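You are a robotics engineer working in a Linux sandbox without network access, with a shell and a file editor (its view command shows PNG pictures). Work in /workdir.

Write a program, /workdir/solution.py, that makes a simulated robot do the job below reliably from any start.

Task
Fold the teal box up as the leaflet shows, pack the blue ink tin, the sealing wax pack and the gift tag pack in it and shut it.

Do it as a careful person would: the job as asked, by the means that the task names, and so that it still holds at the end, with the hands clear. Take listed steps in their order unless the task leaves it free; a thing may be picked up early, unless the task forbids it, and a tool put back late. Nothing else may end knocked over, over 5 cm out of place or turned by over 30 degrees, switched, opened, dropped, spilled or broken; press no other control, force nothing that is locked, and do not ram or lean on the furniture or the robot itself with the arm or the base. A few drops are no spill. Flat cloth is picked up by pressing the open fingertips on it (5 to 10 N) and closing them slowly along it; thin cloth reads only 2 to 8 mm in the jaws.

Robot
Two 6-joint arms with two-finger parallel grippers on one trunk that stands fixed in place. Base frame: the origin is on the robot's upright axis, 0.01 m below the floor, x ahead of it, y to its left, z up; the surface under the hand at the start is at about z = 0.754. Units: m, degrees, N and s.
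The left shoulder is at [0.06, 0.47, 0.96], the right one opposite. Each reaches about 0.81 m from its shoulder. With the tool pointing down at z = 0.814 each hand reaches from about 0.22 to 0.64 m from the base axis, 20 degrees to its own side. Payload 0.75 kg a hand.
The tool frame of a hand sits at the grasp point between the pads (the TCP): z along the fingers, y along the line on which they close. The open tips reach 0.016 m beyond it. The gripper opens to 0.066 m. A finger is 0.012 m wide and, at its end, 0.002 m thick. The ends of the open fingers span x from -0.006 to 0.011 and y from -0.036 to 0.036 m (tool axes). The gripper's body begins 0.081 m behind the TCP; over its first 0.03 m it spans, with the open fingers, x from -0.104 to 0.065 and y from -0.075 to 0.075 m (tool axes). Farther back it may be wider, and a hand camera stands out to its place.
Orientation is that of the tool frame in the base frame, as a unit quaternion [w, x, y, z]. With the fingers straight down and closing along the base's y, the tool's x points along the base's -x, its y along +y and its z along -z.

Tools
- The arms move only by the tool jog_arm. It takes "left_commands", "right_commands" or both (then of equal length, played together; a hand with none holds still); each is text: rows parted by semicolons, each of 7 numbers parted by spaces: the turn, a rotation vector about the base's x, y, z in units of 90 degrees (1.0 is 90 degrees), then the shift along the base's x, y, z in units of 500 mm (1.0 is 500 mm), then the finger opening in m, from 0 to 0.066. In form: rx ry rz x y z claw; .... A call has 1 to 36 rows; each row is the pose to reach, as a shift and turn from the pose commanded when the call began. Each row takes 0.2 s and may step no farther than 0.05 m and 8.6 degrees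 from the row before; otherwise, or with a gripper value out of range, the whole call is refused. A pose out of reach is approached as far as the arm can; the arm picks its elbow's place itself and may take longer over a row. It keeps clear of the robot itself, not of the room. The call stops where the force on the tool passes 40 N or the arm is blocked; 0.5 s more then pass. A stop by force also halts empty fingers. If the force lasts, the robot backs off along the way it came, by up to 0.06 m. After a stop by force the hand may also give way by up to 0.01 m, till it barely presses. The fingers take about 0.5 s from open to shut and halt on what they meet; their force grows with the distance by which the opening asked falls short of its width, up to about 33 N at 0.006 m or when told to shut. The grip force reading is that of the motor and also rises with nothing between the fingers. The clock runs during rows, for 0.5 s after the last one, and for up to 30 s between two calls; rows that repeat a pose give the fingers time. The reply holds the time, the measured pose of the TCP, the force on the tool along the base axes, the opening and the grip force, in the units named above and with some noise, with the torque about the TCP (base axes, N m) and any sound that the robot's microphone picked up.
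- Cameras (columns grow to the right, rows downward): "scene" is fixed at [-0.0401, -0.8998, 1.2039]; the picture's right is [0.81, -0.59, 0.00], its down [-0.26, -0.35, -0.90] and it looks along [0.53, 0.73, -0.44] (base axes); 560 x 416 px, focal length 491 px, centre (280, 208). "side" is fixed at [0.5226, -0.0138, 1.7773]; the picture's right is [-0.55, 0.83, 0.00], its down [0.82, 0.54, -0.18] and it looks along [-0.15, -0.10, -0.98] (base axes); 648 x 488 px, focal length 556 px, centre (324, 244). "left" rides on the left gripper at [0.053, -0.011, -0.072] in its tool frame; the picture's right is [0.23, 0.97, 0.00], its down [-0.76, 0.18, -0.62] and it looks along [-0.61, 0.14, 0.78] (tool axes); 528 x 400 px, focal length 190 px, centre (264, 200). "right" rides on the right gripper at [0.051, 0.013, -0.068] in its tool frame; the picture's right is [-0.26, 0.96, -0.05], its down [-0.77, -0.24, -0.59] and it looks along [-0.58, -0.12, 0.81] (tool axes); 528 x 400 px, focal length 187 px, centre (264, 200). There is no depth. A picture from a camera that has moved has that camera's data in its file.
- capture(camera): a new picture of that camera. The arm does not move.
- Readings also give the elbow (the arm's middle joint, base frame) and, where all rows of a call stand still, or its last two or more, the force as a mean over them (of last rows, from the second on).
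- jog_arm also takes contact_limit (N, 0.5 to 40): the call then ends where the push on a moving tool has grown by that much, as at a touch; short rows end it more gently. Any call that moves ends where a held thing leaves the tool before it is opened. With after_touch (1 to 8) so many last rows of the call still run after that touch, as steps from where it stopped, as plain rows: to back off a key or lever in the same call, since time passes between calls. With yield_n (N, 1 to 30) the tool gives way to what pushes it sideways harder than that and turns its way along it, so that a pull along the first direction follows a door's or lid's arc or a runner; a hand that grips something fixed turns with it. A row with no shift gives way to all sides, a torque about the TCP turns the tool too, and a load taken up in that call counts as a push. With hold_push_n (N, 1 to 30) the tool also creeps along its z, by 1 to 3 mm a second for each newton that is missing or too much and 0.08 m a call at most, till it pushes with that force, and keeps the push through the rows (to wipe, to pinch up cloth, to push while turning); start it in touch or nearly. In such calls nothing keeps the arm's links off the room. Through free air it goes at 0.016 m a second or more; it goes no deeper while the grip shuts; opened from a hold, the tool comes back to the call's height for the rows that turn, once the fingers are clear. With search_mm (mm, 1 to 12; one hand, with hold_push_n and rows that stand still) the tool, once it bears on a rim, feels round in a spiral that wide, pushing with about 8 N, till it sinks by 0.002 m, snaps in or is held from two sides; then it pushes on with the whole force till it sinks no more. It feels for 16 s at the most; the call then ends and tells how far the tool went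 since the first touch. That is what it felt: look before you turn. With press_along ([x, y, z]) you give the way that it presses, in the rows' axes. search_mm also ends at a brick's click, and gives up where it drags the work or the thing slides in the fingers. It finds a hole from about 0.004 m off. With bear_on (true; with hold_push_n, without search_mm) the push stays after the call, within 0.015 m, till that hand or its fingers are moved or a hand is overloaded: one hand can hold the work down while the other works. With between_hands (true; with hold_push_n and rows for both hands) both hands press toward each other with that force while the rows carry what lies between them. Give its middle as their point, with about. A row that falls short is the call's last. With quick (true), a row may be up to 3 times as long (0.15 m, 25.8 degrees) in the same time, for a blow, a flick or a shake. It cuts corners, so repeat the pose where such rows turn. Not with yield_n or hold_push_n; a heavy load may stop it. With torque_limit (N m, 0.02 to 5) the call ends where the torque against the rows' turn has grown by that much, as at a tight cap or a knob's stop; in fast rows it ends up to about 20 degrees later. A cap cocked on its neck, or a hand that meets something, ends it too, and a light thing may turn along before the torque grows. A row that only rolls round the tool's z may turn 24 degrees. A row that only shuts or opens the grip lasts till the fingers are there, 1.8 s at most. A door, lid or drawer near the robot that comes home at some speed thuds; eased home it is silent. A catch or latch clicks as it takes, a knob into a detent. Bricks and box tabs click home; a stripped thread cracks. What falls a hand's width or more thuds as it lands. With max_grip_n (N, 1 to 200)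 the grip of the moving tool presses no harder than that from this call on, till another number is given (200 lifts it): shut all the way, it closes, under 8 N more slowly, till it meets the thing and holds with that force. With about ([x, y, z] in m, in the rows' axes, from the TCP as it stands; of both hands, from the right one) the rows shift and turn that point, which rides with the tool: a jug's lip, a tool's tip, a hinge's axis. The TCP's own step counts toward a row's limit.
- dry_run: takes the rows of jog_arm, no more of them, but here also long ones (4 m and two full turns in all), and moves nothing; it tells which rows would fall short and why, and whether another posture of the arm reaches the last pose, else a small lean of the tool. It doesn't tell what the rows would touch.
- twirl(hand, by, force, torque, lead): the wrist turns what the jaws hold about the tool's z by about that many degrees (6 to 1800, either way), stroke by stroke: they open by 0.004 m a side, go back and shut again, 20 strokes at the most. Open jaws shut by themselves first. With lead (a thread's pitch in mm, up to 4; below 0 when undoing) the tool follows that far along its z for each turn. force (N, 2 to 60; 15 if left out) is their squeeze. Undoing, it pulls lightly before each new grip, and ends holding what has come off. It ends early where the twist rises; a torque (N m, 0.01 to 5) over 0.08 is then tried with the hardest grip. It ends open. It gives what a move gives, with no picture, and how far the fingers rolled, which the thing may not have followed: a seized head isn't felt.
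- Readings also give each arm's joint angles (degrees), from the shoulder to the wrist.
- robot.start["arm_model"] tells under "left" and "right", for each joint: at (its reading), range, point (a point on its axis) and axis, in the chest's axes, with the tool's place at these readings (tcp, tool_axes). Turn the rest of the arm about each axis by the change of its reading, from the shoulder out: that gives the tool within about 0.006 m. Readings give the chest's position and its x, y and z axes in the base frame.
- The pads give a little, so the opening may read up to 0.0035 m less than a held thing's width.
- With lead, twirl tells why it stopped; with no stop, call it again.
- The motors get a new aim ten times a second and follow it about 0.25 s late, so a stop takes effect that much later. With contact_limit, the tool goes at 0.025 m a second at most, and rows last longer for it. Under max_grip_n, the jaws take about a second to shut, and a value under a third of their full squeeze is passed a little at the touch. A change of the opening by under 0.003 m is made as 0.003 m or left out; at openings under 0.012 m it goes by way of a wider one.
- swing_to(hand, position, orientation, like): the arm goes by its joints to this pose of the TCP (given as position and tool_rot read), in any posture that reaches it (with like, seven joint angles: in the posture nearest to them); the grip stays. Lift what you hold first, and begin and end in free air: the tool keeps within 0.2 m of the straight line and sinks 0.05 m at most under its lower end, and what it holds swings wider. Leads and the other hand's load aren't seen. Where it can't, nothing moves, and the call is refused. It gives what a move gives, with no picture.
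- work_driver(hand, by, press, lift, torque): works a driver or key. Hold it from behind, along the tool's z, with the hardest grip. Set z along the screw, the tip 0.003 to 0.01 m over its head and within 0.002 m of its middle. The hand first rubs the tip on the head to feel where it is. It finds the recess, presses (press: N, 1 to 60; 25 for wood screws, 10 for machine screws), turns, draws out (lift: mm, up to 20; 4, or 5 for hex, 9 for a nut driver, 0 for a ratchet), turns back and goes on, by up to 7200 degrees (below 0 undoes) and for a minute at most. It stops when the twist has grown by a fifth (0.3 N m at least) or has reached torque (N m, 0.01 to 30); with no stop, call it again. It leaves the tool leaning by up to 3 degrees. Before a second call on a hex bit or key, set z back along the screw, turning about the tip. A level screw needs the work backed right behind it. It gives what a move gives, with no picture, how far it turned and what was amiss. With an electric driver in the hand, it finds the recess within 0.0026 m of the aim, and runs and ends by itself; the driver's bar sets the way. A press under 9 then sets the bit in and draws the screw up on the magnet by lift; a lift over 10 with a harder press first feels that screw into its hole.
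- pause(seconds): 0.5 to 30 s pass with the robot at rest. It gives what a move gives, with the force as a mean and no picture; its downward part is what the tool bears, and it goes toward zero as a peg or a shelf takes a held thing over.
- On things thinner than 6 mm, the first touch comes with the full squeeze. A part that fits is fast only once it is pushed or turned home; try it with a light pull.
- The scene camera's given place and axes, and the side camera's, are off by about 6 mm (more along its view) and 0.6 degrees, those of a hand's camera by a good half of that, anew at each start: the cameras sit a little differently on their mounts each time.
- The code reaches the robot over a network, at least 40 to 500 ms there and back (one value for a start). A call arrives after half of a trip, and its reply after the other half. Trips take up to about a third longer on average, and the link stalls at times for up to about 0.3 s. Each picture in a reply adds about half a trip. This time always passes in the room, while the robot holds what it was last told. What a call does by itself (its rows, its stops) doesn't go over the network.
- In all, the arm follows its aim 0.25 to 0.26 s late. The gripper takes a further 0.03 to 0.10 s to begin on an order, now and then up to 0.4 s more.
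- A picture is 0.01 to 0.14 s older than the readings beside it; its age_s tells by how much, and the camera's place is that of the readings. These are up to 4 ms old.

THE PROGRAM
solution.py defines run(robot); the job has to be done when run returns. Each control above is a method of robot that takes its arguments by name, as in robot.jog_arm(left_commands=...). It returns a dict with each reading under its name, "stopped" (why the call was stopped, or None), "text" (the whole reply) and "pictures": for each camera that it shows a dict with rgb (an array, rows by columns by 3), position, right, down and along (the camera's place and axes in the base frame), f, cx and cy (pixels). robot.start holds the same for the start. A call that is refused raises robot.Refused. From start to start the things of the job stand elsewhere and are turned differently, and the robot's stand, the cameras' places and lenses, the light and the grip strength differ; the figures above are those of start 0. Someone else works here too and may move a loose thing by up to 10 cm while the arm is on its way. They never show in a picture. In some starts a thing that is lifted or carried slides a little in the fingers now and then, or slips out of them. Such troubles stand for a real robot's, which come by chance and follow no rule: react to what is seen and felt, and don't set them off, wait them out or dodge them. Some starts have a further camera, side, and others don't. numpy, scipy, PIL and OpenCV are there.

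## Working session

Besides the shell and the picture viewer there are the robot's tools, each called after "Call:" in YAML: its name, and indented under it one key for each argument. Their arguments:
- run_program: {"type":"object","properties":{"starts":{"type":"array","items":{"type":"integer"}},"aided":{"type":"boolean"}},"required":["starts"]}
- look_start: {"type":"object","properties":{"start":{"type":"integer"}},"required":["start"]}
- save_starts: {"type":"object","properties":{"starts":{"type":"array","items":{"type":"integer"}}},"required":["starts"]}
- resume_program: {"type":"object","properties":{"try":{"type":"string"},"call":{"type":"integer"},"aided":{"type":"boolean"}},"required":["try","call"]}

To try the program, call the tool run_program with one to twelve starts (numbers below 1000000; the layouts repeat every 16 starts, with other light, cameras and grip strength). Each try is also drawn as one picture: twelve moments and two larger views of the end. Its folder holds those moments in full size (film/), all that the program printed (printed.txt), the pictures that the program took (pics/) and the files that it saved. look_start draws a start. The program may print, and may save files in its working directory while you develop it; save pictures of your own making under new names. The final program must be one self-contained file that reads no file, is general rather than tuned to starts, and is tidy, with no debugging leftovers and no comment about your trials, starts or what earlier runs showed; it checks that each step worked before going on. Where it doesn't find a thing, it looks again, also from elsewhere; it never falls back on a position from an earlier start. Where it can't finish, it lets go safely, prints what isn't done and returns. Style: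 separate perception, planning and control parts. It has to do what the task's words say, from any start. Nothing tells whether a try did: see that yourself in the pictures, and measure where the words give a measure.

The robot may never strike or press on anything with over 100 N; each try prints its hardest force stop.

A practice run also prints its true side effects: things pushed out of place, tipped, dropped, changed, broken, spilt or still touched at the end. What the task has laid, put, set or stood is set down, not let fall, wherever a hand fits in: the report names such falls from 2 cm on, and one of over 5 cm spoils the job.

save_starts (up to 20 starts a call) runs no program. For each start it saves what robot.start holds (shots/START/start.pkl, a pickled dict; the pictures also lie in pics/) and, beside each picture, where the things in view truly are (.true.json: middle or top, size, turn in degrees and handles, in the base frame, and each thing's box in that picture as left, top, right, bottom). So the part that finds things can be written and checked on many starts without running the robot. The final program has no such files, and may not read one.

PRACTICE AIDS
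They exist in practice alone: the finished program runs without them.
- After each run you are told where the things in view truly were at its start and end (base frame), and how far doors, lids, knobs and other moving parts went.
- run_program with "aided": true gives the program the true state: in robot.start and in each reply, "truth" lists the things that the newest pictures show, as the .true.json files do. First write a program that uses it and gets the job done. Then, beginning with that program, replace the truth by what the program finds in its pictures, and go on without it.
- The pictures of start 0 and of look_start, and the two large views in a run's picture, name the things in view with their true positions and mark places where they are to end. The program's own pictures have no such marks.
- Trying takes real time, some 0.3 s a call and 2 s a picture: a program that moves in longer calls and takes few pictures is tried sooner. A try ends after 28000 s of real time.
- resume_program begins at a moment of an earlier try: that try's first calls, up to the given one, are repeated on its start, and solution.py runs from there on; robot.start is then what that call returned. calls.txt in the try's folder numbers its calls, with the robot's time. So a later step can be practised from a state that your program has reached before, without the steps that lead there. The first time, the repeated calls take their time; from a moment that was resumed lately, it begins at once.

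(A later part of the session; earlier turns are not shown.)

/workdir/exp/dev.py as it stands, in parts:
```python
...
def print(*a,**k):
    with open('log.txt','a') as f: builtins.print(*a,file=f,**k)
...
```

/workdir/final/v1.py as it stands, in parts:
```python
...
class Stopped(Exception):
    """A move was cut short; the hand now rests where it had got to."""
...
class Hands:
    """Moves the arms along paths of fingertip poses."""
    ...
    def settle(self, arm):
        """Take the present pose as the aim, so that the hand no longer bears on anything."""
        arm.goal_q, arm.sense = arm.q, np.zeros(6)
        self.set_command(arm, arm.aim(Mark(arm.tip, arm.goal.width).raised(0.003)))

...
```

```bash
cd /workdir && cat src/c_control.py src/e_plan.py; cat sum
```

```text
# ======================================================================================
# Control
# ======================================================================================

FAST, BRISK, WORK, SLOW = (0.04, 8), (0.012, 7), (0.008, 4), (0.004, 2.5)     # m, degrees a row
GENTLE = 9                                                                    # N, to grip a pack


class Unfinished(Exception):
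    """A step of the job could not be done."""


class Stopped(Exception):
    """A move was cut short; the hand now rests where it had got to."""


class Slipped(Stopped):
    """The hand has lost its load."""


class Mark:
    """A waypoint: pose of the fingertips, opening, and the force that they bear down with."""

    def __init__(self, tip, width=OPEN, press=0.0):
        self.tip, self.width, self.press = tip, width, press

    def toward(self, other, s):
        return Mark(between(self.tip, other.tip, s), self.width + s * (other.width - self.width),
                    self.press + s * (other.press - self.press))

    def moved(self, t):
        return Mark(t @ self.tip, self.width, self.press)

    def raised(self, height):
        return Mark(shift(height * EZ) @ self.tip, self.width)

    def opened(self, width):
        return Mark(self.tip, width, self.press)

    def pressed(self, press):
        return Mark(self.tip, self.width, press)


class Move:
    """A line of a script: one hand passes these waypoints, then holds still for some seconds."""

    def __init__(self, arm, *marks, speed=WORK, hold=0, grip=200):
        self.arm, self.marks, self.speed, self.hold, self.grip = arm, marks, speed, hold, grip


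class Travel(Move):
    """A move by any way through free air; with no waypoint, to the hand's parking place."""


class Release(Move):
    """A move in which the hand lets go of its load."""


class Encore(Move):
    """A move that is left out once the tabs have clicked."""


class Thread(Move):
    """A move against a spring whose last step goes down behind an edge.

    Where that step is blocked it is tried again, each time farther on by the nudge.
    """

    def __init__(self, arm, *marks, nudge):
        super().__init__(arm, *marks)
        self.nudge = nudge


class Arm:
    """What is known of one arm: its calibration, its readings and its last command.

    All poses that come in or go out are true poses of the fingertips' middle.
    """

    SAG = vec(0, 0, 0.85, 0, 0, 0)                           # degrees per metre of lever
    STIFFNESS = np.radians([175, 245, 250, 60, 100, 20])     # N m per degree

    def __init__(self, name, start):
        self.name = name
        self.kin = Kinematics(start["arm_model"][name])
        self.side = np.sign(self.kin.shoulder[1])
        self.calibration = np.zeros(11)    # joint offsets, shift and tilt of the base
        self.sense = np.zeros(6)           # which way each joint last moved, -1 to 1
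        self.load = None                   # the pack in the hand, in the frame of the fingertips
        self.read(start)
        self.command = self.tool
        self.goal, self.goal_q = Mark(self.tip), self.q

    def read(self, reply):
        w, x, y, z = reply[self.name + "_tool_rot"]
        self.tool = pose(Rotation.from_quat([x, y, z, w]).as_matrix(),
                         reply[self.name + "_position"])
        self.q = self.kin.inverse(self.tool)
        self.opening = reply[self.name + "_width"]
        self.force = np.array(reply[self.name + "_contact_force"])

    def levers(self, q, point=vec(0, 0, -0.1)):
        """The lever about each joint of a weight at that point of the hand."""
        tool, points, axes = self.kin.chain(q)
        arm = apply(tool, point)[..., None, :] - points
        return axes[..., 1] * arm[..., 0] - axes[..., 0] * arm[..., 1]

    def base(self):
        r = rot(np.append(self.calibration[9:11], 0))
        return pose(r, self.kin.shoulder - r @ self.kin.shoulder + self.calibration[6:9])

    def true_tool(self, q):
        return self.base() @ self.kin.forward(q + self.calibration[:6] + self.SAG * self.levers(q))

    def ideal_tool(self, tip):
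        return inverse(self.base()) @ tip @ inverse(TIP)

    def joints_for(self, tip):
        """The motor angles that put the fingertips there."""
        q = self.kin.inverse(self.ideal_tool(tip))
        return q - self.calibration[:6] - self.SAG * self.levers(q)

    @property
    def tip(self):
        return self.true_tool(self.q) @ TIP

    def lag(self, q):
        """Where the soft joints rest against their aim: (mean, half width of the dead band)."""
        g = self.levers(q)
        shoulder, elbow = 4.95 * g[1] - 2.05 * g[2] - g[4], 2.0 * g[2] - 0.5 * g[4]
        return (vec(0, 0.05 + 0.61 * shoulder, elbow, 5 * g[3], 4 * g[4], 0),
                vec(0.28, 0.05 + 0.39 * shoulder, 0.15 + 0.65 * elbow, 0.15, 0.12, 0.35))

    def loaded_joints(self, mark):
        """The motor angles for a waypoint, with the joints wound up to give its force."""
        q = self.joints_for(mark.tip)
        return q + mark.press * self.levers(q, TIP[:3, 3]) / self.STIFFNESS

    def aim(self, mark):
        """The pose to command so that the fingertips come to rest at the waypoint."""
        q = self.loaded_joints(mark)
        self.sense = np.clip(self.sense + (q - self.goal_q) / 0.08, -1, 1)
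        self.goal, self.goal_q = mark, q
        mean, friction = self.lag(q)
        sense = self.sense.copy()
        sense[1] = np.interp(mark.press, (12, 22), (sense[1], 1))    # it keeps up a hard press
        return self.kin.forward(q - mean + sense * friction)


class Hands:
    """Moves the arms along paths of fingertip poses."""

    MAX_ROWS = 36

    def __init__(self, robot):
        self.robot = robot
        self.arms = self.left, self.right = Arm("left", robot.start), Arm("right", robot.start)
        self.clicked = False

    def other(self, arm):
        return self.right if arm is self.left else self.left

    def take(self, reply):
        for arm in self.arms:
            arm.read(reply)
        self.clicked |= bool(re.search("heard:.*click", reply["text"]))
        return reply

    def run(self, move):
        if isinstance(move, Encore) and self.clicked:
            return
        if isinstance(move, Release):
            self.follow(move.arm, move.marks, SLOW)
            move.arm.load = None
        elif isinstance(move, Thread):
            self.thread(move.arm, move.marks, move.nudge)
        else:
            self.follow(move.arm, move.marks, move.speed, move.grip)
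        if move.hold:
            self.take(self.robot.pause(seconds=move.hold))

    def thread(self, arm, marks, nudge):
        """What the joints of both arms give sideways at one waypoint is added to the next."""
        (*way, top, bottom), given = marks, np.zeros(3)
        backer, rest = self.other(arm), self.other(arm).tip
        for k in range(4):
            for mark in [mark.moved(shift(k * nudge)) for mark in (*way, top, top)]:
                self.follow(arm, [mark.moved(shift(given))], WORK)
                lacking = (mark.tip - arm.tip + backer.tip - rest)[:2, 3]
                given[:2] = (given[:2] + 0.8 * lacking).clip(-0.025, 0.025)
            self.follow(arm, [bottom.moved(shift(k * nudge + given))], WORK)
            if arm.tip[2, 3] < bottom.tip[2, 3] + 0.005:
                return
            way = []
        raise Stopped("the way down is blocked")

    def settle(self, arm):
        """Take the present pose as the aim, so that the hand no longer bears on anything."""
        arm.goal_q, arm.sense = arm.q, np.zeros(6)
        self.set_command(arm, arm.aim(Mark(arm.tip, arm.goal.width).raised(0.003)))

    def set_command(self, arm, command):
        """Go by the joints; afterwards the commanded pose is known exactly."""
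        x, y, z, w = Rotation.from_matrix(command[:3, :3]).as_quat().tolist()
        readings = arm.kin.inverse(command) * np.where((1, 0, 0, 1, 0, 1), -arm.side, 1)
        arm.command = command
        with suppress(self.robot.Refused):
            for _ in range(3):
                if not self.take(self.robot.swing_to(
                        hand=arm.name, position=command[:3, 3].tolist(), orientation=[w, x, y, z],
                        like=np.insert(readings, 2, 0).tolist()))["stopped"]:
                    return

    def follow(self, arm, marks, speed, grip=200):
        rows, grip = self.rows(arm, marks, speed), GENTLE if arm.load else grip
        while rows:
            rows = self.subdivided(arm.command, rows)
            batch = rows[:self.MAX_ROWS]
            text = "; ".join(self.written(arm.command, row) for row in batch)
            reply = self.take(self.robot.jog_arm(max_grip_n=grip, **{arm.name + "_commands": text}))
            stop = re.search(r"stopped in row (\d+)", reply["text"])
            done = int(stop.group(1)) if stop else len(batch)
            last, rows = rows[done - 1], rows[done:]
            arm.command = last.tip
            trouble = reply["stopped"] or ("out of reach" in reply["text"]) * "out of reach"
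            short = max(map(float, re.findall(r"short by ([\d.]+) m", reply["text"])), default=1)
            card_slid_off = "left the tool" in trouble and not arm.load
            if card_slid_off or (short < 0.005 and not reply["stopped"]):
                for each in (arm, self.other(arm)):
                    self.set_command(each, each.command)
            elif trouble:
                arm.goal = arm.goal.opened(last.width)
                for each in (arm, self.other(arm)):
                    self.settle(each)
                if "left the tool" in trouble:
                    arm.load = None
                    raise Slipped(trouble)
                raise Stopped(trouble)

    @staticmethod
    def rows(arm, marks, speed):
        """The tool poses and openings to command."""
        rows = []
        for mark in marks:
            last = arm.goal
            distance, angle = gap(last.tip, mark.tip)
            distance = max(distance, abs(last.width - mark.width) / 1.5,
                           abs(last.press - mark.press) * MM)
            count = int(max(distance / speed[0], angle / speed[1])) + 1
            steps = [last.toward(mark, (k + 1) / count) for k in range(count)]
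            rows += [Mark(arm.aim(step), step.width) for step in steps]
        return rows

    @staticmethod
    def subdivided(command, rows):
        """The same rows, with more between those that step too far."""
        more = []
        for last, row in zip([Mark(command, rows[0].width)] + rows, rows):
            distance, angle = gap(last.tip, row.tip)
            count = int(max(distance / 0.049, angle / 8.5)) + 1
            more += [last.toward(row, (k + 1) / count) for k in range(count)]
        return more

    @staticmethod
    def written(command, row):
        turned = rotvec(row.tip[:3, :3] @ command[:3, :3].T) / (np.pi / 2)
        shifted = (row.tip[:3, 3] - command[:3, 3]) / 0.5
        return " ".join("%.6f" % v for v in (*turned, *shifted, np.clip(row.width, 0, OPEN)))


# ======================================================================================
# Planning: where the hands can go, and where the box has to be for that
# ======================================================================================

DOWN = np.diag([-1.0, 1, -1])      # fingers down, closing along y
REACH = 0.598                      # from the shoulder to the wrist
TRUNK = vec(0.182, 0.836)          # a hand stays ahead of this x or above this z
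STRAIGHT_WRIST = 9                 # degrees; with less bend the wrist can't follow a path
AMPLE = 0.025                      # more leeway than this is no better


def wrist_offset(arm, tip):
    return apply(arm.ideal_tool(tip), -arm.kin.HAND * EZ) - arm.kin.shoulder


def leeway(arm, mark, room, low_things=True):
    """How far (m) a waypoint is from the arm's limits, the robot's trunk and the room's things."""
    q, points = arm.loaded_joints(mark), HAND_CORNERS.at(mark)
    told = HAND_CORNERS.at(Mark(arm.kin.forward(q) @ TIP, mark.width))
    clear = [(told[..., ::2] - TRUNK).max(-1),
             (points[..., ::2] - TRUNK).max(-1) + 0.015,
             np.linalg.norm((points - arm.kin.shoulder)[..., :2], axis=-1) - 0.12,
             room.clearance(points, low_things),
             np.where(points[..., 2] < room.z + 0.01, room.to_edge[Grid.cells(points)], 1)]
    return np.min([np.min(clear, (0, -1)),
                   REACH - np.linalg.norm(wrist_offset(arm, mark.tip), axis=-1),
                   0.004 * (np.minimum(q - arm.kin.low, arm.kin.high - q).min(-1) - 2),
                   0.002 * (q[..., 4] - STRAIGHT_WRIST)], 0)


def headroom(mark, tops):
    """How far the hand's body is above what stands under it."""
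    body = apply(mark.tip @ inverse(TIP), HAND_BODY.points)
    return (body[:, 2] - tops[Grid.cells(body)]).min()


def worth(leeway):
    return np.interp(leeway, (-1, 0, 0.01, AMPLE), (-5, 0, 0.01, 0.016))


class Plan:
    """One way to do a step: its script, and what speaks against it (as metres of leeway).

    The limit is that part of its leeway that doesn't depend on where the box lies.
    """

    def __init__(self, script, cost=0.0, limit=AMPLE):
        first = script[0]
        roll = first.arm.joints_for(first.marks[0].tip)[5] - first.arm.q[5]
        self.script, self.arm, self.cost = script, first.arm, cost + 1e-5 * abs(roll)
        self.limit = min(limit, self.between_hands() - 0.012)

    def between_hands(self):
        least, near = 1.0, {}
        for move in self.script:
            near.pop(move.arm, None)
            for other, mark in product(near.values(), move.marks):
                least = min(least, cdist(HAND_EDGES.at(other), HAND_EDGES.at(mark)).min())
            if move.marks:
                near[move.arm] = move.marks[-1]
        return least

    def tightest(self, room, displacement):
        """The least leeway with the box displaced so, and the arm and waypoint that have it."""
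        found = []
        for arm in {move.arm for move in self.script}:
            marks = [mark for move in self.script if move.arm is arm for mark in move.marks]
            values = leeway(arm, stacked(marks).moved(displacement), room)
            found.append((values.min(), arm, marks[values.argmin()]))
        return min(found, key=lambda entry: entry[0])


def stacked(marks):
    return Mark(np.array([mark.tip for mark in marks]), np.array([mark.width for mark in marks]),
                np.array([[mark.press] for mark in marks]))


STAY = np.eye(4)[None], vec(AMPLE), vec(0)


def displacements(box, room):
    """Where the box could be slid to: the transforms, its leeway there, and their cost."""
    x, y, yaw = np.mgrid[0.25:0.5:0.005, -0.38:0.08:0.02, -20:31:5].reshape(3, -1)
    moves = np.vstack([STAY[0], level_pose(x, y, room.z, yaw) @ inverse(box.frame)])
    spread_out = box.folded({"back wall": 0}) if box.on_back else box
    outline = spread_out.points[:len(box.points) // 2:4]
    points = apply(moves, outline)
    corners = apply(moves @ box.frame, np.c_[PANELS["floor"].outline, np.zeros(4)] * MM)
    clear = room.clearance(points).min(1)
    halfway = room.clearance((points + outline) / 2).min(1) - min(0, clear[0])
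    on_table = room.to_edge[Grid.cells(corners)].min(1) - 0.015
    limit = np.min([on_table, 2 * clear - 0.006, np.where(halfway < 0, halfway, 1),
                    points[..., 0].min(1) - 0.15,
                    room.to_edge[Grid.cells(points)].min(1) + 0.06], 0)
    cost = 0.008 + 0.03 * np.linalg.norm(points - outline, axis=-1).mean(1)
    limit[0], cost[0] = min(on_table[0], max(2 * clear[0] + 0.008, -0.005)), 0
    possible = (limit > 0) & (box.ajar > 45) | (cost == 0)
    return moves[possible], limit[possible], cost[possible]


def choose(plans, room, options=STAY):
    """The best pair of a plan and a displacement of the box, and its leeway.

    Each pair has an upper bound on its leeway. The most promising one is checked in full; if it
    falls short, its tightest waypoint lowers that plan's bounds for all displacements.
    """
    moves, limit, cost = options
    bound = np.tile(np.minimum(limit, AMPLE), (len(plans), 1))
    cost = np.add.outer([plan.cost - worth(plan.limit) for plan in plans], cost)
    while True:
        p, m = np.unravel_index((worth(bound) - cost).argmax(), bound.shape)
        least, arm, mark = plans[p].tightest(room, moves[m])
        if least > bound[p, m] - 1e-6:
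            return plans[p], moves[m], min(bound[p, m], plans[p].limit)
        bound[p] = np.minimum(bound[p], leeway(arm, mark.moved(moves), room))
        bound[p, m] = least


def within_reach(arm, tip):
    """The pose, drawn toward the shoulder if it is too far."""
    wrist = wrist_offset(arm, tip)
    excess = np.hypot(*wrist[:2]) - np.sqrt(max((REACH - 0.002) ** 2 - wrist[2] ** 2, 0))
    return shift(-max(excess, 0) * unit(wrist * (1, 1, 0))) @ tip


def route(arm, goal, tops):
    """Waypoints to a goal: straight by the joints, but lifted over what stands in the way."""
    load = arm.load.points if arm.load else np.zeros((0, 3))
    first, last = arm.joints_for(arm.goal.tip), arm.joints_for(goal.tip)
    count = int(np.max(np.abs(last - first) / (15, 15, 20, 30, 30, 30))) + 1
    tips = arm.true_tool(np.linspace(first, last, 6 * count + 1)) @ TIP
    points = np.concatenate([HAND_EDGES.at(Mark(tips)), apply(tips, load)], 1)
    lacks = (cv2.dilate(tops, disc(4))[Grid.cells(points)] + 0.01 - points[..., 2]).max(1)
    lifts = np.array([lacks[max(6 * k - 5, 0):6 * k + 6].max() for k in range(count + 1)])
    lifts = np.minimum(np.maximum.accumulate(lifts), np.maximum.accumulate(lifts[::-1])[::-1])
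    marks = [Mark(within_reach(arm, shift(max(lift, 0) * EZ) @ tip), goal.width)
             for lift, tip in zip(lifts, tips[::6])]
    return [marks[0].opened(arm.goal.width)] * int(lifts[0] > 0) + marks[1:] + [goal]


def leaning(arm, target, lean):
    """The turn that leans a hand at this place toward its shoulder."""
    return turn(unit(np.cross(EZ, arm.kin.shoulder - target)), lean)


def gaze(axes, target, height):
    """The pose with these axes whose camera, that much higher, has the target in clear view."""
    ray = axes @ vec(-0.25, 0, 1)
    return pose(axes, target + ray * height / ray[2]) @ shift(vec(-0.052, 0, 0.07)) @ TIP


def survey_poses(arm, frame):
    """Views of the blank and its surroundings in very different postures of the arm."""
    # target (mm in the box frame), roll, lean, lean to the side, height of the camera
    table = {"right": [(0, 0, 50, 0, 0, 300), (110, -80, 50, 15, -15, 300),
                       (70, -400, 10, 10, 0, 320), (0, -200, -50, 0, 0, 200),
                       (60, -240, -140, 0, 0, 180), (80, 40, -80, 0, 15, 180),
                       (-50, 60, 0, -15, 0, 180), (0, -20, 140, 35, 0, 200),
                       (-50, -230, 120, 0, 10, 180), (70, -110, 80, 25, -25, 190)],
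             "left": [(0, 100, 70, 15, 0, 300), (120, 230, 50, 15, -15, 300),
                      (40, 380, 30, 5, 0, 340), (0, 150, -25, 0, 0, 240),
                      (0, 110, -25, 35, 0, 180), (-50, 130, -110, 10, 0, 190),
                      (40, 90, -110, 35, 10, 190), (0, 140, 150, 15, 0, 200),
                      (-40, 150, 65, 0, 15, 180), (50, 80, 65, 35, -15, 180)]}
    for x, y, roll, lean, sideways, height in table[arm.name]:
        target = apply(frame, vec(x, y, 0) * MM)
        axes = (turn(EZ, bearing(target - arm.kin.shoulder)) @ turn(EY, -lean)
                @ turn(EX, arm.side * sideways) @ turn(EZ, arm.side * roll) @ DOWN)
        tip = within_reach(arm, gaze(axes, target, height * MM))
        tip[0, 3] = max(tip[0, 3], 0.25)
        yield Mark(tip)


def viewpoints(arms, room, tops, frame, height, spread):
    """An arm, and two poses that show it a frame's origin from either side along its x."""
    target, best = frame[:3, 3], []
    for arm, lean, roll in product(arms, range(0, 41, 8), (90, -90, 55, -55, 125, -125)):
        axes = leaning(arm, target, lean) @ turn(EZ, bearing(frame[:3, 0]) + roll) @ DOWN
        tips = [gaze(axes, target + s * spread * frame[:3, 0], height) for s in (1, -1)]
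        tips.sort(key=lambda tip: gap(tip, arm.goal.tip)[0])
        both = Mark(np.array(tips))
        points = HAND_EDGES.at(both)
        above = (points[..., 2] - tops[Grid.cells(points)]).min() - 0.01
        merit = (min(0.01, leeway(arm, both, room).min(), above) - 1e-4 * lean
                 - 1e-5 * abs(arm.joints_for(tips[0])[5] - arm.q[5]) - 0.001 * (abs(roll) != 90))
        best.append((merit, arm, [Mark(within_reach(arm, tip)) for tip in tips]))
    return max(best, key=lambda entry: entry[0])[1:]
#!/usr/bin/env python3
"""short summary of the newest batch (or given prefix): tries per step, troubles"""
import sys,glob,re
pre=sys.argv[1] if len(sys.argv)>1 else sorted(glob.glob('runs/*'))[-1].split('/')[1][:3]
for d in sorted(glob.glob(f'runs/{pre}*'),key=lambda d:int(d.split('start')[1])):
    try: t=open(d+'/log.txt').read()
    except OSError: print(d,'no log'); continue
    out=[]
    for s in t.split('== ')[1:]:
        name=''.join(w[0] for w in s.split(':')[0].split() if w not in('the','fold','in','up'))
        ch=re.findall(r'\[[lr]\d+ (-?\d+)( ->)?',s); g=len(re.findall('glimpse',s)); sl=sum(bool(c[1]) for c in ch)
        lee=min([int(c[0]) for c in ch],default=99); bang=len(re.findall(r'! .*(stopped|reach)',s)); m=re.search(r'MARK call (\d+)',s)
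        out.append(f"{name}:{g-sl}"+(f"+{sl}s" if sl else '')+(f" L{lee}" if lee<8 else '')+(f" !{bang}" if bang else '')+(f" @{m.group(1)}" if m and '-m' in sys.argv else ''))
    ts=re.findall(r't ([\d.]+)\n',t); f=t.split('FAILED')[1].strip()[-200:] if 'FAILED' in t else 'ok'
    print(d[5:],'|'.join(out),'=>',f,ts[-1] if ts else '')
```

```bash
cd /workdir && cat > exp/c.py <<'E'
VERBOSE={'lock','back wall','stand'}; SNAP={'lock','back wall','stand'}
_r2=Hands.run; cnt=[0]
def _frun(self,move):
    _r2(self,move)
    if 'lock' in J.label:
        cnt[0]+=1
        at=[0,3,0,6,0,9,0,13][int(round(abs(J.robot._r.start['right_position'][0])*1e4))%8]
        if cnt[0]==at: print('   FORCED STOP',at); [self.settle(a) for a in self.arms]; raise Stopped('test')
Hands.run=_frun
E
./mk c
```

```text
(no output)
```

Call:
run_program:
  starts: [76,77,78,79,80,81,82,83,84,85,86,91]
  aided: true

```text
start 76: the program ran to its end; ended at 1855 s after 796 calls; force stops 0; side effects: none; picture: runs/083_start76/film.png
truly, at the start (base frame, m): teal box middle [0.487, -0.076, 0.744], turned -171.0 degrees; blue ink tin middle [0.481, 0.382, 0.756], turned -6.0 degrees; teal box inside top [0.488, -0.078, 0.746], turned -171.0 degrees; sealing wax pack middle [0.515, 0.318, 0.755], turned -175.0 degrees; gift tag pack middle [0.491, 0.237, 0.755], turned 157.0 degrees; teal box right side middle [0.368, -0.095, 0.744], turned to 0.0 degrees (shut 90.0, open 0.0); teal box right back ear middle [0.385, -0.202, 0.744], turned to 0.0 degrees (shut 90.0, open 0.0); teal box right front ear middle [0.351, 0.011, 0.744], turned to -0.0 degrees (shut 90.0, open 0.0); teal box back wall middle [0.505, -0.183, 0.744], turned to -0.0 degrees (shut 90.0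, open 0.0); teal box front wall middle [0.47, 0.031, 0.744], turned to -0.0 degrees (shut 90.0, open 0.0); teal box wall top middle [0.465, 0.06, 0.744], turned to -0.0 degrees (shut 90.0, open 0.0); teal box right lid wing middle [0.413, -0.306, 0.744], turned to 0.0 degrees (shut 90.0, open 0.0); teal box inner wall middle [0.461, 0.089, 0.744], turned to -0.0 degrees (shut 90.0, open 0.0); teal box lid middle [0.521, -0.285, 0.744], turned to 0.0 degrees (shut 90.0, open 0.0); teal box left side middle [0.606, -0.057, 0.744], turned to 0.0 degrees (shut 90.0, open 0.0); picking tray middle [0.501, 0.322, 0.749], turned -176.0 degrees
truly, at the end (base frame, m): teal box middle [0.422, 0.0, 0.744], turned -166.0 degrees; blue ink tin middle [0.386, 0.01, 0.755], turned 104.0 degrees; teal box inside top [0.423, -0.001, 0.746], turned -166.0 degrees; sealing wax pack middle [0.442, -0.049, 0.754], turned 17.0 degrees; gift tag pack middle [0.453, 0.022, 0.754], turned -76.0 degrees; picking tray middle [0.501, 0.322, 0.749], turned -176.0 degrees; teal box wall top middle [0.403, 0.076, 0.798], turned to 84.5 degrees (shut 90.0, open 0.0); teal box right back ear middle [0.379, -0.092, 0.771], turned to 89.5 degrees (shut 90.0, open 0.0); teal box front wall middle [0.402, 0.079, 0.771], turned to 89.5 degrees (shut 90.0, open 0.0); teal box inner wall middle [0.404, 0.073, 0.772], turned to 94.7 degrees (shut 90.0, open 0.0); teal box right front ear middle [0.34, 0.06, 0.771], turned to 89.6 degrees (shut 90.0, open 0.0); teal box lid flap middle [0.405, 0.068, 0.776], turned to 87.7 degrees (shut 90.0, open 0.0); teal box left front ear middle [0.466, 0.092, 0.771], turned to 89.6 degrees (shut 90.0, open 0.0); teal box back wall middle [0.443, -0.08, 0.771],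 turned to 87.6 degrees (shut 90.0, open 0.0); teal box right lid wing middle [0.338, -0.025, 0.777], turned to 93.2 degrees (shut 90.0, open 0.0)
truly, parts that move: teal box right side turns from 90 (shut) to 0 (open) degrees: 0 at the start, 0 to 147.3 on the way, 89.8 at the end; teal box right back ear turns from 90 (shut) to 0 (open) degrees: 0 at the start, -29.8 to 152.2 on the way, 89.5 at the end; teal box right front ear turns from 90 (shut) to 0 (open) degrees: -0 at the start, -29.9 to 141.2 on the way, 89.6 at the end; teal box back wall turns from 90 (shut) to 0 (open) degrees: -0 at the start, -3.1 to 90.5 on the way, 87.6 at the end; teal box front wall turns from 90 (shut) to 0 (open) degrees: -0 at the start, -1.3 to 90.5 on the way, 89.5 at the end; teal box wall top turns from 90 (shut) to 0 (open) degrees: -0 at the start, -0.1 to 97.5 on the way, 84.5 at the end; teal box right lid wing turns from 90 (shut) to 0 (open) degrees: 0 at the start, 0 to 156.4 on the way, 93.2 at the end; teal box inner wall turns from 90 (shut) to 0 (open) degrees: -0 at the start, -0 to 110.3 on the way, 94.7 at the end
shut the lid |  moved -0 4 1 err -4 7 0.7
  794 met 0.87 moved -0 4 -0 err -4 4 0.3 BW 88/88 lid 91/92 LF 90/88
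MARK call 795 t 1851.2

start 77: the program ran to its end; ended at 1766 s after 845 calls; force stops 0; side effects: none; picture: runs/083_start77/film.png
truly, at the start (base frame, m): teal box middle [0.271, 0.004, 0.754], turned -173.0 degrees; blue ink tin middle [0.447, 0.282, 0.766], turned -120.0 degrees; teal box inside top [0.272, 0.002, 0.756], turned -173.0 degrees; sealing wax pack middle [0.374, 0.307, 0.767], turned -139.0 degrees; gift tag pack middle [0.291, 0.353, 0.766], turned -3.0 degrees; teal box left side middle [0.391, 0.019, 0.754], turned to 0.0 degrees (shut 90.0, open 0.0); teal box left back ear middle [0.405, -0.087, 0.754], turned to 0.0 degrees (shut 90.0, open 0.0); teal box back wall middle [0.285, -0.104, 0.754], turned to -0.0 degrees (shut 90.0, open 0.0); teal box left front ear middle [0.377, 0.126, 0.754], turned to -0.0 degrees (shut 90.0, open 0.0); teal box front wall middle [0.258, 0.111, 0.754], turned to -0.0 degrees (shut 90.0, open 0.0); box leaflet middle [0.596, -0.026, 0.885], turned -99.0 degrees; teal box wall top middle [0.254, 0.141, 0.754], turned to -0.0 degrees (shut 90.0, open 0.0); teal box left lid wing middle [0.408, -0.195, 0.754], turned to 0.0 degrees (shut 90.0, open 0.0); teal box right side middle [0.152, -0.012, 0.754], turned to 0.0 degrees (shut 90.0, open 0.0); teal box inner wall middle [0.25, 0.17, 0.754], turned to -0.0 degrees (shut 90.0, open 0.0); teal box lid middle [0.299, -0.206, 0.754], turned to 0.0 degrees (shut 90.0, open 0.0)
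truly, at the end (base frame, m): teal box middle [0.292, -0.022, 0.754], turned -160.0 degrees; blue ink tin middle [0.252, -0.017, 0.765], turned 110.0 degrees; teal box inside top [0.293, -0.023, 0.756], turned -160.0 degrees; sealing wax pack middle [0.319, -0.065, 0.765], turned 19.0 degrees; gift tag pack middle [0.315, 0.006, 0.765], turned 108.0 degrees; picking tray middle [0.364, 0.313, 0.759], turned 62.0 degrees; dish soap middle [0.537, 0.461, 0.865], turned 168.0 degrees; teal box right back ear middle [0.257, -0.117, 0.781], turned to 89.5 degrees (shut 90.0, open 0.0); teal box back wall middle [0.32, -0.099, 0.781], turned to 87.6 degrees (shut 90.0, open 0.0); teal box left front ear middle [0.327, 0.074, 0.781], turned to 89.6 degrees (shut 90.0, open 0.0); teal box wall top middle [0.265, 0.052, 0.808], turned to 85.2 degrees (shut 90.0, open 0.0); teal box left back ear middle [0.38, -0.073, 0.781], turned to 89.5 degrees (shut 90.0, open 0.0); teal box front wall middle [0.264, 0.055, 0.781], turned to 89.5 degrees (shut 90.0, open 0.0); teal box inner wall middle [0.267, 0.049, 0.782], turned to 94.0 degrees (shut 90.0, open 0.0); teal box lid flap middle [0.268, 0.045, 0.783], turned to 86.7 degrees (shut 90.0, open 0.0); teal box right lid wing middle [0.209, -0.056, 0.786], turned to 90.4 degrees (shut 90.0, open 0.0)
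truly, parts that move: teal box left side turns from 90 (shut) to 0 (open) degrees: 0 at the start, 0 to 145.3 on the way, 89.6 at the end; teal box left back ear turns from 90 (shut) to 0 (open) degrees: 0 at the start, -25.1 to 152.4 on the way, 89.5 at the end; teal box back wall turns from 90 (shut) to 0 (open) degrees: -0 at the start, -3.2 to 90.5 on the way, 87.6 at the end; teal box left front ear turns from 90 (shut) to 0 (open) degrees: -0 at the start, -25.2 to 142.2 on the way, 89.6 at the end; teal box front wall turns from 90 (shut) to 0 (open) degrees: -0 at the start, -1.2 to 90.5 on the way, 89.5 at the end; teal box wall top turns from 90 (shut) to 0 (open) degrees: -0 at the start, -0.1 to 97.8 on the way, 85.2 at the end; teal box left lid wing turns from 90 (shut) to 0 (open) degrees: 0 at the start, 0 to 157.9 on the way, 88.7 at the end; teal box right side turns from 90 (shut) to 0 (open) degrees: 0 at the start, 0 to 145.6 on the way, 89.4 at the end
shut the lid |  moved -1 3 0 err -2 3 -0.0
  843 met 0.85 moved 3 8 0 err -1 1 -0.3 BW 88/88 lid 91/93 LF 90/87
MARK call 844 t 1761.7

start 78: the program ran to its end; ended at 1599 s after 755 calls; force stops 0; side effects: none; picture: runs/083_start78/film.png
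truly, at the start (base frame, m): teal box middle [0.393, -0.114, 0.753], turned 177.0 degrees; blue ink tin middle [0.44, 0.197, 0.765], turned 164.0 degrees; teal box inside top [0.393, -0.116, 0.755], turned 177.0 degrees; sealing wax pack middle [0.513, 0.197, 0.765], turned -92.0 degrees; gift tag pack middle [0.596, 0.164, 0.764], turned -107.0 degrees; teal box right side middle [0.272, -0.108, 0.753], turned to 0.0 degrees (shut 90.0, open 0.0); teal box front wall middle [0.398, -0.006, 0.753], turned to -0.0 degrees (shut 90.0, open 0.0); teal box right front ear middle [0.277, -0.001, 0.753], turned to -0.0 degrees (shut 90.0, open 0.0); teal box wall top middle [0.399, 0.024, 0.753], turned to -0.0 degrees (shut 90.0, open 0.0); teal box back wall middle [0.388, -0.222, 0.753], turned to -0.0 degrees (shut 90.0, open 0.0); teal box inner wall middle [0.4, 0.054, 0.753], turned to -0.0 degrees (shut 90.0, open 0.0); teal box right back ear middle [0.267, -0.216, 0.753], turned to 0.0 degrees (shut 90.0, open 0.0); picking tray middle [0.517, 0.175, 0.758], turned -106.0 degrees; teal box left side middle [0.513, -0.119, 0.753], turned to 0.0 degrees (shut 90.0, open 0.0); teal box left front ear middle [0.518, -0.012, 0.753], turned to -0.0 degrees (shut 90.0, open 0.0); teal box left back ear middle [0.508, -0.227, 0.753], turned to 0.0 degrees (shut 90.0, open 0.0)
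truly, at the end (base frame, m): teal box middle [0.376, -0.017, 0.753], turned -165.0 degrees; blue ink tin middle [0.337, -0.009, 0.764], turned 105.0 degrees; teal box inside top [0.376, -0.018, 0.755], turned -165.0 degrees; sealing wax pack middle [0.395, -0.061, 0.764], turned -165.0 degrees; gift tag pack middle [0.402, 0.012, 0.763], turned -75.0 degrees; teal box right back ear middle [0.333, -0.11, 0.78], turned to 89.5 degrees (shut 90.0, open 0.0); teal box back wall middle [0.397, -0.097, 0.78], turned to 87.6 degrees (shut 90.0, open 0.0); box leaflet middle [0.645, -0.279, 0.884], turned -95.0 degrees; teal box wall top middle [0.355, 0.059, 0.807], turned to 87.2 degrees (shut 90.0, open 0.0); picking tray middle [0.521, 0.173, 0.758], turned -106.0 degrees; teal box front wall middle [0.354, 0.062, 0.78], turned to 89.5 degrees (shut 90.0, open 0.0); teal box left front ear middle [0.418, 0.076, 0.78], turned to 89.6 degrees (shut 90.0, open 0.0); teal box inner wall middle [0.356, 0.055, 0.781], turned to 92.0 degrees (shut 90.0, open 0.0); teal box lid flap middle [0.357, 0.051, 0.785], turned to 87.6 degrees (shut 90.0, open 0.0); teal box right lid wing middle [0.291, -0.043, 0.786], turned to 93.2 degrees (shut 90.0, open 0.0); teal box right front ear middle [0.292, 0.042, 0.78], turned to 89.6 degrees (shut 90.0, open 0.0)
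truly, parts that move: teal box right side turns from 90 (shut) to 0 (open) degrees: 0 at the start, 0 to 143.8 on the way, 89.5 at the end; teal box front wall turns from 90 (shut) to 0 (open) degrees: -0 at the start, -1.7 to 90.5 on the way, 89.5 at the end; teal box right front ear turns from 90 (shut) to 0 (open) degrees: -0 at the start, -21.2 to 141.4 on the way, 89.6 at the end; teal box wall top turns from 90 (shut) to 0 (open) degrees: -0 at the start, -0.1 to 97.3 on the way, 87.2 at the end; teal box back wall turns from 90 (shut) to 0 (open) degrees: -0 at the start, -1.9 to 90.5 on the way, 87.6 at the end; teal box inner wall turns from 90 (shut) to 0 (open) degrees: -0 at the start, -0 to 110 on the way, 92 at the end; teal box right back ear turns from 90 (shut) to 0 (open) degrees: 0 at the start, -21.1 to 154.6 on the way, 89.5 at the end; teal box left side turns from 90 (shut) to 0 (open) degrees: 0 at the start, 0 to 144.4 on the way, 89.5 at the end
shut the lid | moved -1 0 0 err 4 -2 -0.1
  753 met 0.80 moved 2 3 -0 err 6 -2 -0.2 BW 89/88 lid 91/92 LF 90/88
MARK call 754 t 1596.0

start 79: the program ran to its end; ended at 1683 s after 742 calls; force stops 0; side effects: none; picture: runs/083_start79/film.png
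truly, at the start (base frame, m): teal box middle [0.361, -0.152, 0.754], turned 168.0 degrees; blue ink tin middle [0.455, 0.283, 0.765], turned 53.0 degrees; teal box inside top [0.361, -0.153, 0.755], turned 168.0 degrees; sealing wax pack middle [0.445, 0.186, 0.765], turned -13.0 degrees; gift tag pack middle [0.422, 0.103, 0.765], turned 16.0 degrees; teal box left side middle [0.479, -0.177, 0.754], turned to 0.0 degrees (shut 90.0, open 0.0); teal box back wall middle [0.338, -0.258, 0.754], turned to -0.0 degrees (shut 90.0, open 0.0); teal box front wall middle [0.384, -0.046, 0.754], turned to -0.0 degrees (shut 90.0, open 0.0); teal box left back ear middle [0.456, -0.282, 0.754], turned to 0.0 degrees (shut 90.0, open 0.0); teal box right side middle [0.244, -0.126, 0.754], turned to 0.0 degrees (shut 90.0, open 0.0); teal box wall top middle [0.391, -0.017, 0.754], turned to -0.0 degrees (shut 90.0, open 0.0); teal box left front ear middle [0.502, -0.072, 0.754], turned to -0.0 degrees (shut 90.0, open 0.0); teal box inner wall middle [0.397, 0.012, 0.754], turned to -0.0 degrees (shut 90.0, open 0.0); teal box right back ear middle [0.221, -0.231, 0.754], turned to 0.0 degrees (shut 90.0, open 0.0); box leaflet middle [0.595, -0.289, 0.885], turned -111.0 degrees; teal box right front ear middle [0.267, -0.021, 0.754], turned to -0.0 degrees (shut 90.0, open 0.0)
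truly, at the end (base frame, m): teal box middle [0.346, -0.038, 0.754], turned 179.0 degrees; blue ink tin middle [0.31, -0.02, 0.764], turned -91.0 degrees; teal box inside top [0.346, -0.04, 0.755], turned 179.0 degrees; sealing wax pack middle [0.358, -0.088, 0.764], turned -1.0 degrees; gift tag pack middle [0.381, -0.024, 0.764], turned -92.0 degrees; picking tray middle [0.438, 0.206, 0.758], turned -8.0 degrees; box leaflet middle [0.602, -0.292, 0.885], turned -109.0 degrees; teal box back wall middle [0.346, -0.121, 0.78], turned to 87.7 degrees (shut 90.0, open 0.0); teal box right back ear middle [0.281, -0.116, 0.78], turned to 89.5 degrees (shut 90.0, open 0.0); teal box left back ear middle [0.41, -0.118, 0.78], turned to 89.5 degrees (shut 90.0, open 0.0); teal box wall top middle [0.347, 0.04, 0.807], turned to 85.7 degrees (shut 90.0, open 0.0); teal box lid middle [0.346, -0.045, 0.806], turned to 93.1 degrees (shut 90.0, open 0.0); teal box front wall middle [0.347, 0.043, 0.78], turned to 89.5 degrees (shut 90.0, open 0.0); teal box right front ear middle [0.282, 0.041, 0.78], turned to 89.6 degrees (shut 90.0, open 0.0); teal box inner wall middle [0.347, 0.036, 0.781], turned to 93.5 degrees (shut 90.0, open 0.0); teal box right lid wing middle [0.259, -0.041, 0.785], turned to 94.8 degrees (shut 90.0, open 0.0)
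truly, parts that move: teal box left side turns from 90 (shut) to 0 (open) degrees: 0 at the start, 0 to 148.2 on the way, 89.9 at the end; teal box back wall turns from 90 (shut) to 0 (open) degrees: -0 at the start, -12 to 90.5 on the way, 87.7 at the end; teal box front wall turns from 90 (shut) to 0 (open) degrees: -0 at the start, -2.6 to 90.5 on the way, 89.5 at the end; teal box left back ear turns from 90 (shut) to 0 (open) degrees: 0 at the start, -33.9 to 150.1 on the way, 89.5 at the end; teal box right side turns from 90 (shut) to 0 (open) degrees: 0 at the start, 0 to 140.3 on the way, 89.7 at the end; teal box wall top turns from 90 (shut) to 0 (open) degrees: -0 at the start, -0.1 to 97.6 on the way, 85.7 at the end; teal box left front ear turns from 90 (shut) to 0 (open) degrees: -0 at the start, -33.9 to 141.9 on the way, 89.6 at the end; teal box inner wall turns from 90 (shut) to 0 (open) degrees: -0 at the start, -0 to 109.8 on the way, 93.5 at the end
shut the lid | .62 moved 1 4 0 err 2 7 0.6
  740 met 0.82 moved -2 6 -0 err 1 4 0.5 BW 89/88 lid 91/93 LF 90/87
MARK call 741 t 1679.2

start 80: the program ran to its end; ended at 1436 s after 699 calls; force stops 0; side effects: none; picture: runs/083_start80/film.png
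truly, at the start (base frame, m): teal box middle [0.377, -0.227, 0.756], turned 171.0 degrees; blue ink tin middle [0.506, 0.159, 0.768], turned 160.0 degrees; teal box inside top [0.377, -0.229, 0.757], turned 171.0 degrees; sealing wax pack middle [0.52, 0.08, 0.767], turned 17.0 degrees; gift tag pack middle [0.545, 0.0, 0.767], turned -176.0 degrees; teal box inner wall middle [0.403, -0.061, 0.756], turned to -0.0 degrees (shut 90.0, open 0.0); teal box wall top middle [0.398, -0.09, 0.756], turned to -0.0 degrees (shut 90.0, open 0.0); teal box right front ear middle [0.274, -0.102, 0.756], turned to -0.0 degrees (shut 90.0, open 0.0); teal box right side middle [0.258, -0.209, 0.756], turned to 0.0 degrees (shut 90.0, open 0.0); picking tray middle [0.528, 0.086, 0.761], turned -163.0 degrees; teal box front wall middle [0.394, -0.12, 0.756], turned to -0.0 degrees (shut 90.0, open 0.0); teal box back wall middle [0.36, -0.334, 0.756], turned to -0.0 degrees (shut 90.0, open 0.0); teal box right back ear middle [0.241, -0.315, 0.756], turned to 0.0 degrees (shut 90.0, open 0.0); teal box left side middle [0.496, -0.245, 0.756], turned to 0.0 degrees (shut 90.0, open 0.0); teal box left back ear middle [0.48, -0.352, 0.756], turned to 0.0 degrees (shut 90.0, open 0.0); teal box left front ear middle [0.513, -0.139, 0.756], turned to -0.0 degrees (shut 90.0, open 0.0)
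truly, at the end (base frame, m): teal box middle [0.367, -0.06, 0.756], turned -176.0 degrees; blue ink tin middle [0.327, -0.042, 0.767], turned 93.0 degrees; teal box inside top [0.367, -0.062, 0.757], turned -176.0 degrees; sealing wax pack middle [0.385, -0.108, 0.766], turned 4.0 degrees; gift tag pack middle [0.401, -0.041, 0.766], turned -86.0 degrees; teal box right back ear middle [0.308, -0.143, 0.783], turned to 89.5 degrees (shut 90.0, open 0.0); teal box back wall middle [0.373, -0.142, 0.783], turned to 87.6 degrees (shut 90.0, open 0.0); box leaflet middle [0.643, -0.383, 0.887], turned -106.0 degrees; teal box left back ear middle [0.437, -0.134, 0.783], turned to 89.5 degrees (shut 90.0, open 0.0); teal box lid middle [0.368, -0.067, 0.809], turned to 92.2 degrees (shut 90.0, open 0.0); teal box right lid wing middle [0.279, -0.07, 0.789], turned to 93.0 degrees (shut 90.0, open 0.0); teal box right side middle [0.273, -0.067, 0.783], turned to 89.7 degrees (shut 90.0, open 0.0); teal box wall top middle [0.362, 0.018, 0.809], turned to 89.5 degrees (shut 90.0, open 0.0); teal box left lid wing middle [0.455, -0.057, 0.789], turned to 94.0 degrees (shut 90.0, open 0.0); teal box front wall middle [0.361, 0.022, 0.783], turned to 89.5 degrees (shut 90.0, open 0.0)
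truly, parts that move: teal box inner wall turns from 90 (shut) to 0 (open) degrees: -0 at the start, -0 to 109.8 on the way, 89.7 at the end; teal box wall top turns from 90 (shut) to 0 (open) degrees: -0 at the start, -0.1 to 97.4 on the way, 89.5 at the end; teal box right front ear turns from 90 (shut) to 0 (open) degrees: -0 at the start, -33.7 to 141.5 on the way, 89.6 at the end; teal box right side turns from 90 (shut) to 0 (open) degrees: 0 at the start, 0 to 147.4 on the way, 89.7 at the end; teal box front wall turns from 90 (shut) to 0 (open) degrees: -0 at the start, -3.6 to 90.8 on the way, 89.5 at the end; teal box back wall turns from 90 (shut) to 0 (open) degrees: -0 at the start, -2.9 to 90.5 on the way, 87.6 at the end; teal box right back ear turns from 90 (shut) to 0 (open) degrees: 0 at the start, -33.7 to 153.2 on the way, 89.5 at the end; teal box left side turns from 90 (shut) to 0 (open) degrees: 0 at the start, 0 to 143.9 on the way, 89.7 at the end
shut the lid | .45 moved 3 1 -1 err 5 3 -0.2
  697 met 0.73 moved 0 4 0 err 2 3 0.4 BW 89/88 lid 91/92 LF 90/88
MARK call 698 t 1432.3

start 81: the program ran to its end; ended at 1523 s after 700 calls; force stops 0; side effects: none; picture: runs/083_start81/film.png
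truly, at the start (base frame, m): teal box middle [0.333, -0.059, 0.753], turned -173.0 degrees; blue ink tin middle [0.344, 0.212, 0.765], turned 32.0 degrees; teal box inside top [0.333, -0.061, 0.755], turned -173.0 degrees; sealing wax pack middle [0.328, 0.29, 0.766], turned -6.0 degrees; gift tag pack middle [0.337, 0.364, 0.764], turned 171.0 degrees; teal box front wall middle [0.32, 0.048, 0.753], turned to -0.0 degrees (shut 90.0, open 0.0); teal box wall top middle [0.317, 0.078, 0.753], turned to -0.0 degrees (shut 90.0, open 0.0); teal box left side middle [0.453, -0.045, 0.753], turned to 0.0 degrees (shut 90.0, open 0.0); teal box left front ear middle [0.44, 0.062, 0.753], turned to -0.0 degrees (shut 90.0, open 0.0); teal box inner wall middle [0.313, 0.107, 0.753], turned to -0.0 degrees (shut 90.0, open 0.0); teal box right side middle [0.213, -0.073, 0.753], turned to 0.0 degrees (shut 90.0, open 0.0); teal box back wall middle [0.346, -0.167, 0.753], turned to -0.0 degrees (shut 90.0, open 0.0); teal box right front ear middle [0.201, 0.033, 0.753], turned to -0.0 degrees (shut 90.0, open 0.0); picking tray middle [0.342, 0.292, 0.758], turned -7.0 degrees; teal box left back ear middle [0.465, -0.152, 0.753], turned to 0.0 degrees (shut 90.0, open 0.0); teal box right back ear middle [0.226, -0.18, 0.753], turned to 0.0 degrees (shut 90.0, open 0.0)
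truly, at the end (base frame, m): teal box middle [0.383, -0.015, 0.753], turned -160.0 degrees; blue ink tin middle [0.349, -0.009, 0.764], turned -69.0 degrees; teal box inside top [0.383, -0.016, 0.755], turned -160.0 degrees; sealing wax pack middle [0.405, -0.06, 0.764], turned -161.0 degrees; gift tag pack middle [0.407, 0.011, 0.763], turned -71.0 degrees; picking tray middle [0.342, 0.292, 0.758], turned -7.0 degrees; teal box right back ear middle [0.348, -0.111, 0.78], turned to 89.5 degrees (shut 90.0, open 0.0); teal box back wall middle [0.411, -0.093, 0.78], turned to 87.6 degrees (shut 90.0, open 0.0); teal box wall top middle [0.356, 0.059, 0.807], turned to 85.9 degrees (shut 90.0, open 0.0); teal box left front ear middle [0.417, 0.081, 0.78], turned to 89.6 degrees (shut 90.0, open 0.0); teal box front wall middle [0.355, 0.062, 0.78], turned to 89.5 degrees (shut 90.0, open 0.0); teal box right lid wing middle [0.3, -0.048, 0.786], turned to 92.2 degrees (shut 90.0, open 0.0); teal box inner wall middle [0.357, 0.055, 0.781], turned to 93.3 degrees (shut 90.0, open 0.0); teal box lid flap middle [0.359, 0.051, 0.785], turned to 87.6 degrees (shut 90.0, open 0.0); teal box right side middle [0.294, -0.047, 0.78], turned to 89.9 degrees (shut 90.0, open 0.0); teal box right front ear middle [0.295, 0.037, 0.78], turned to 89.6 degrees (shut 90.0, open 0.0)
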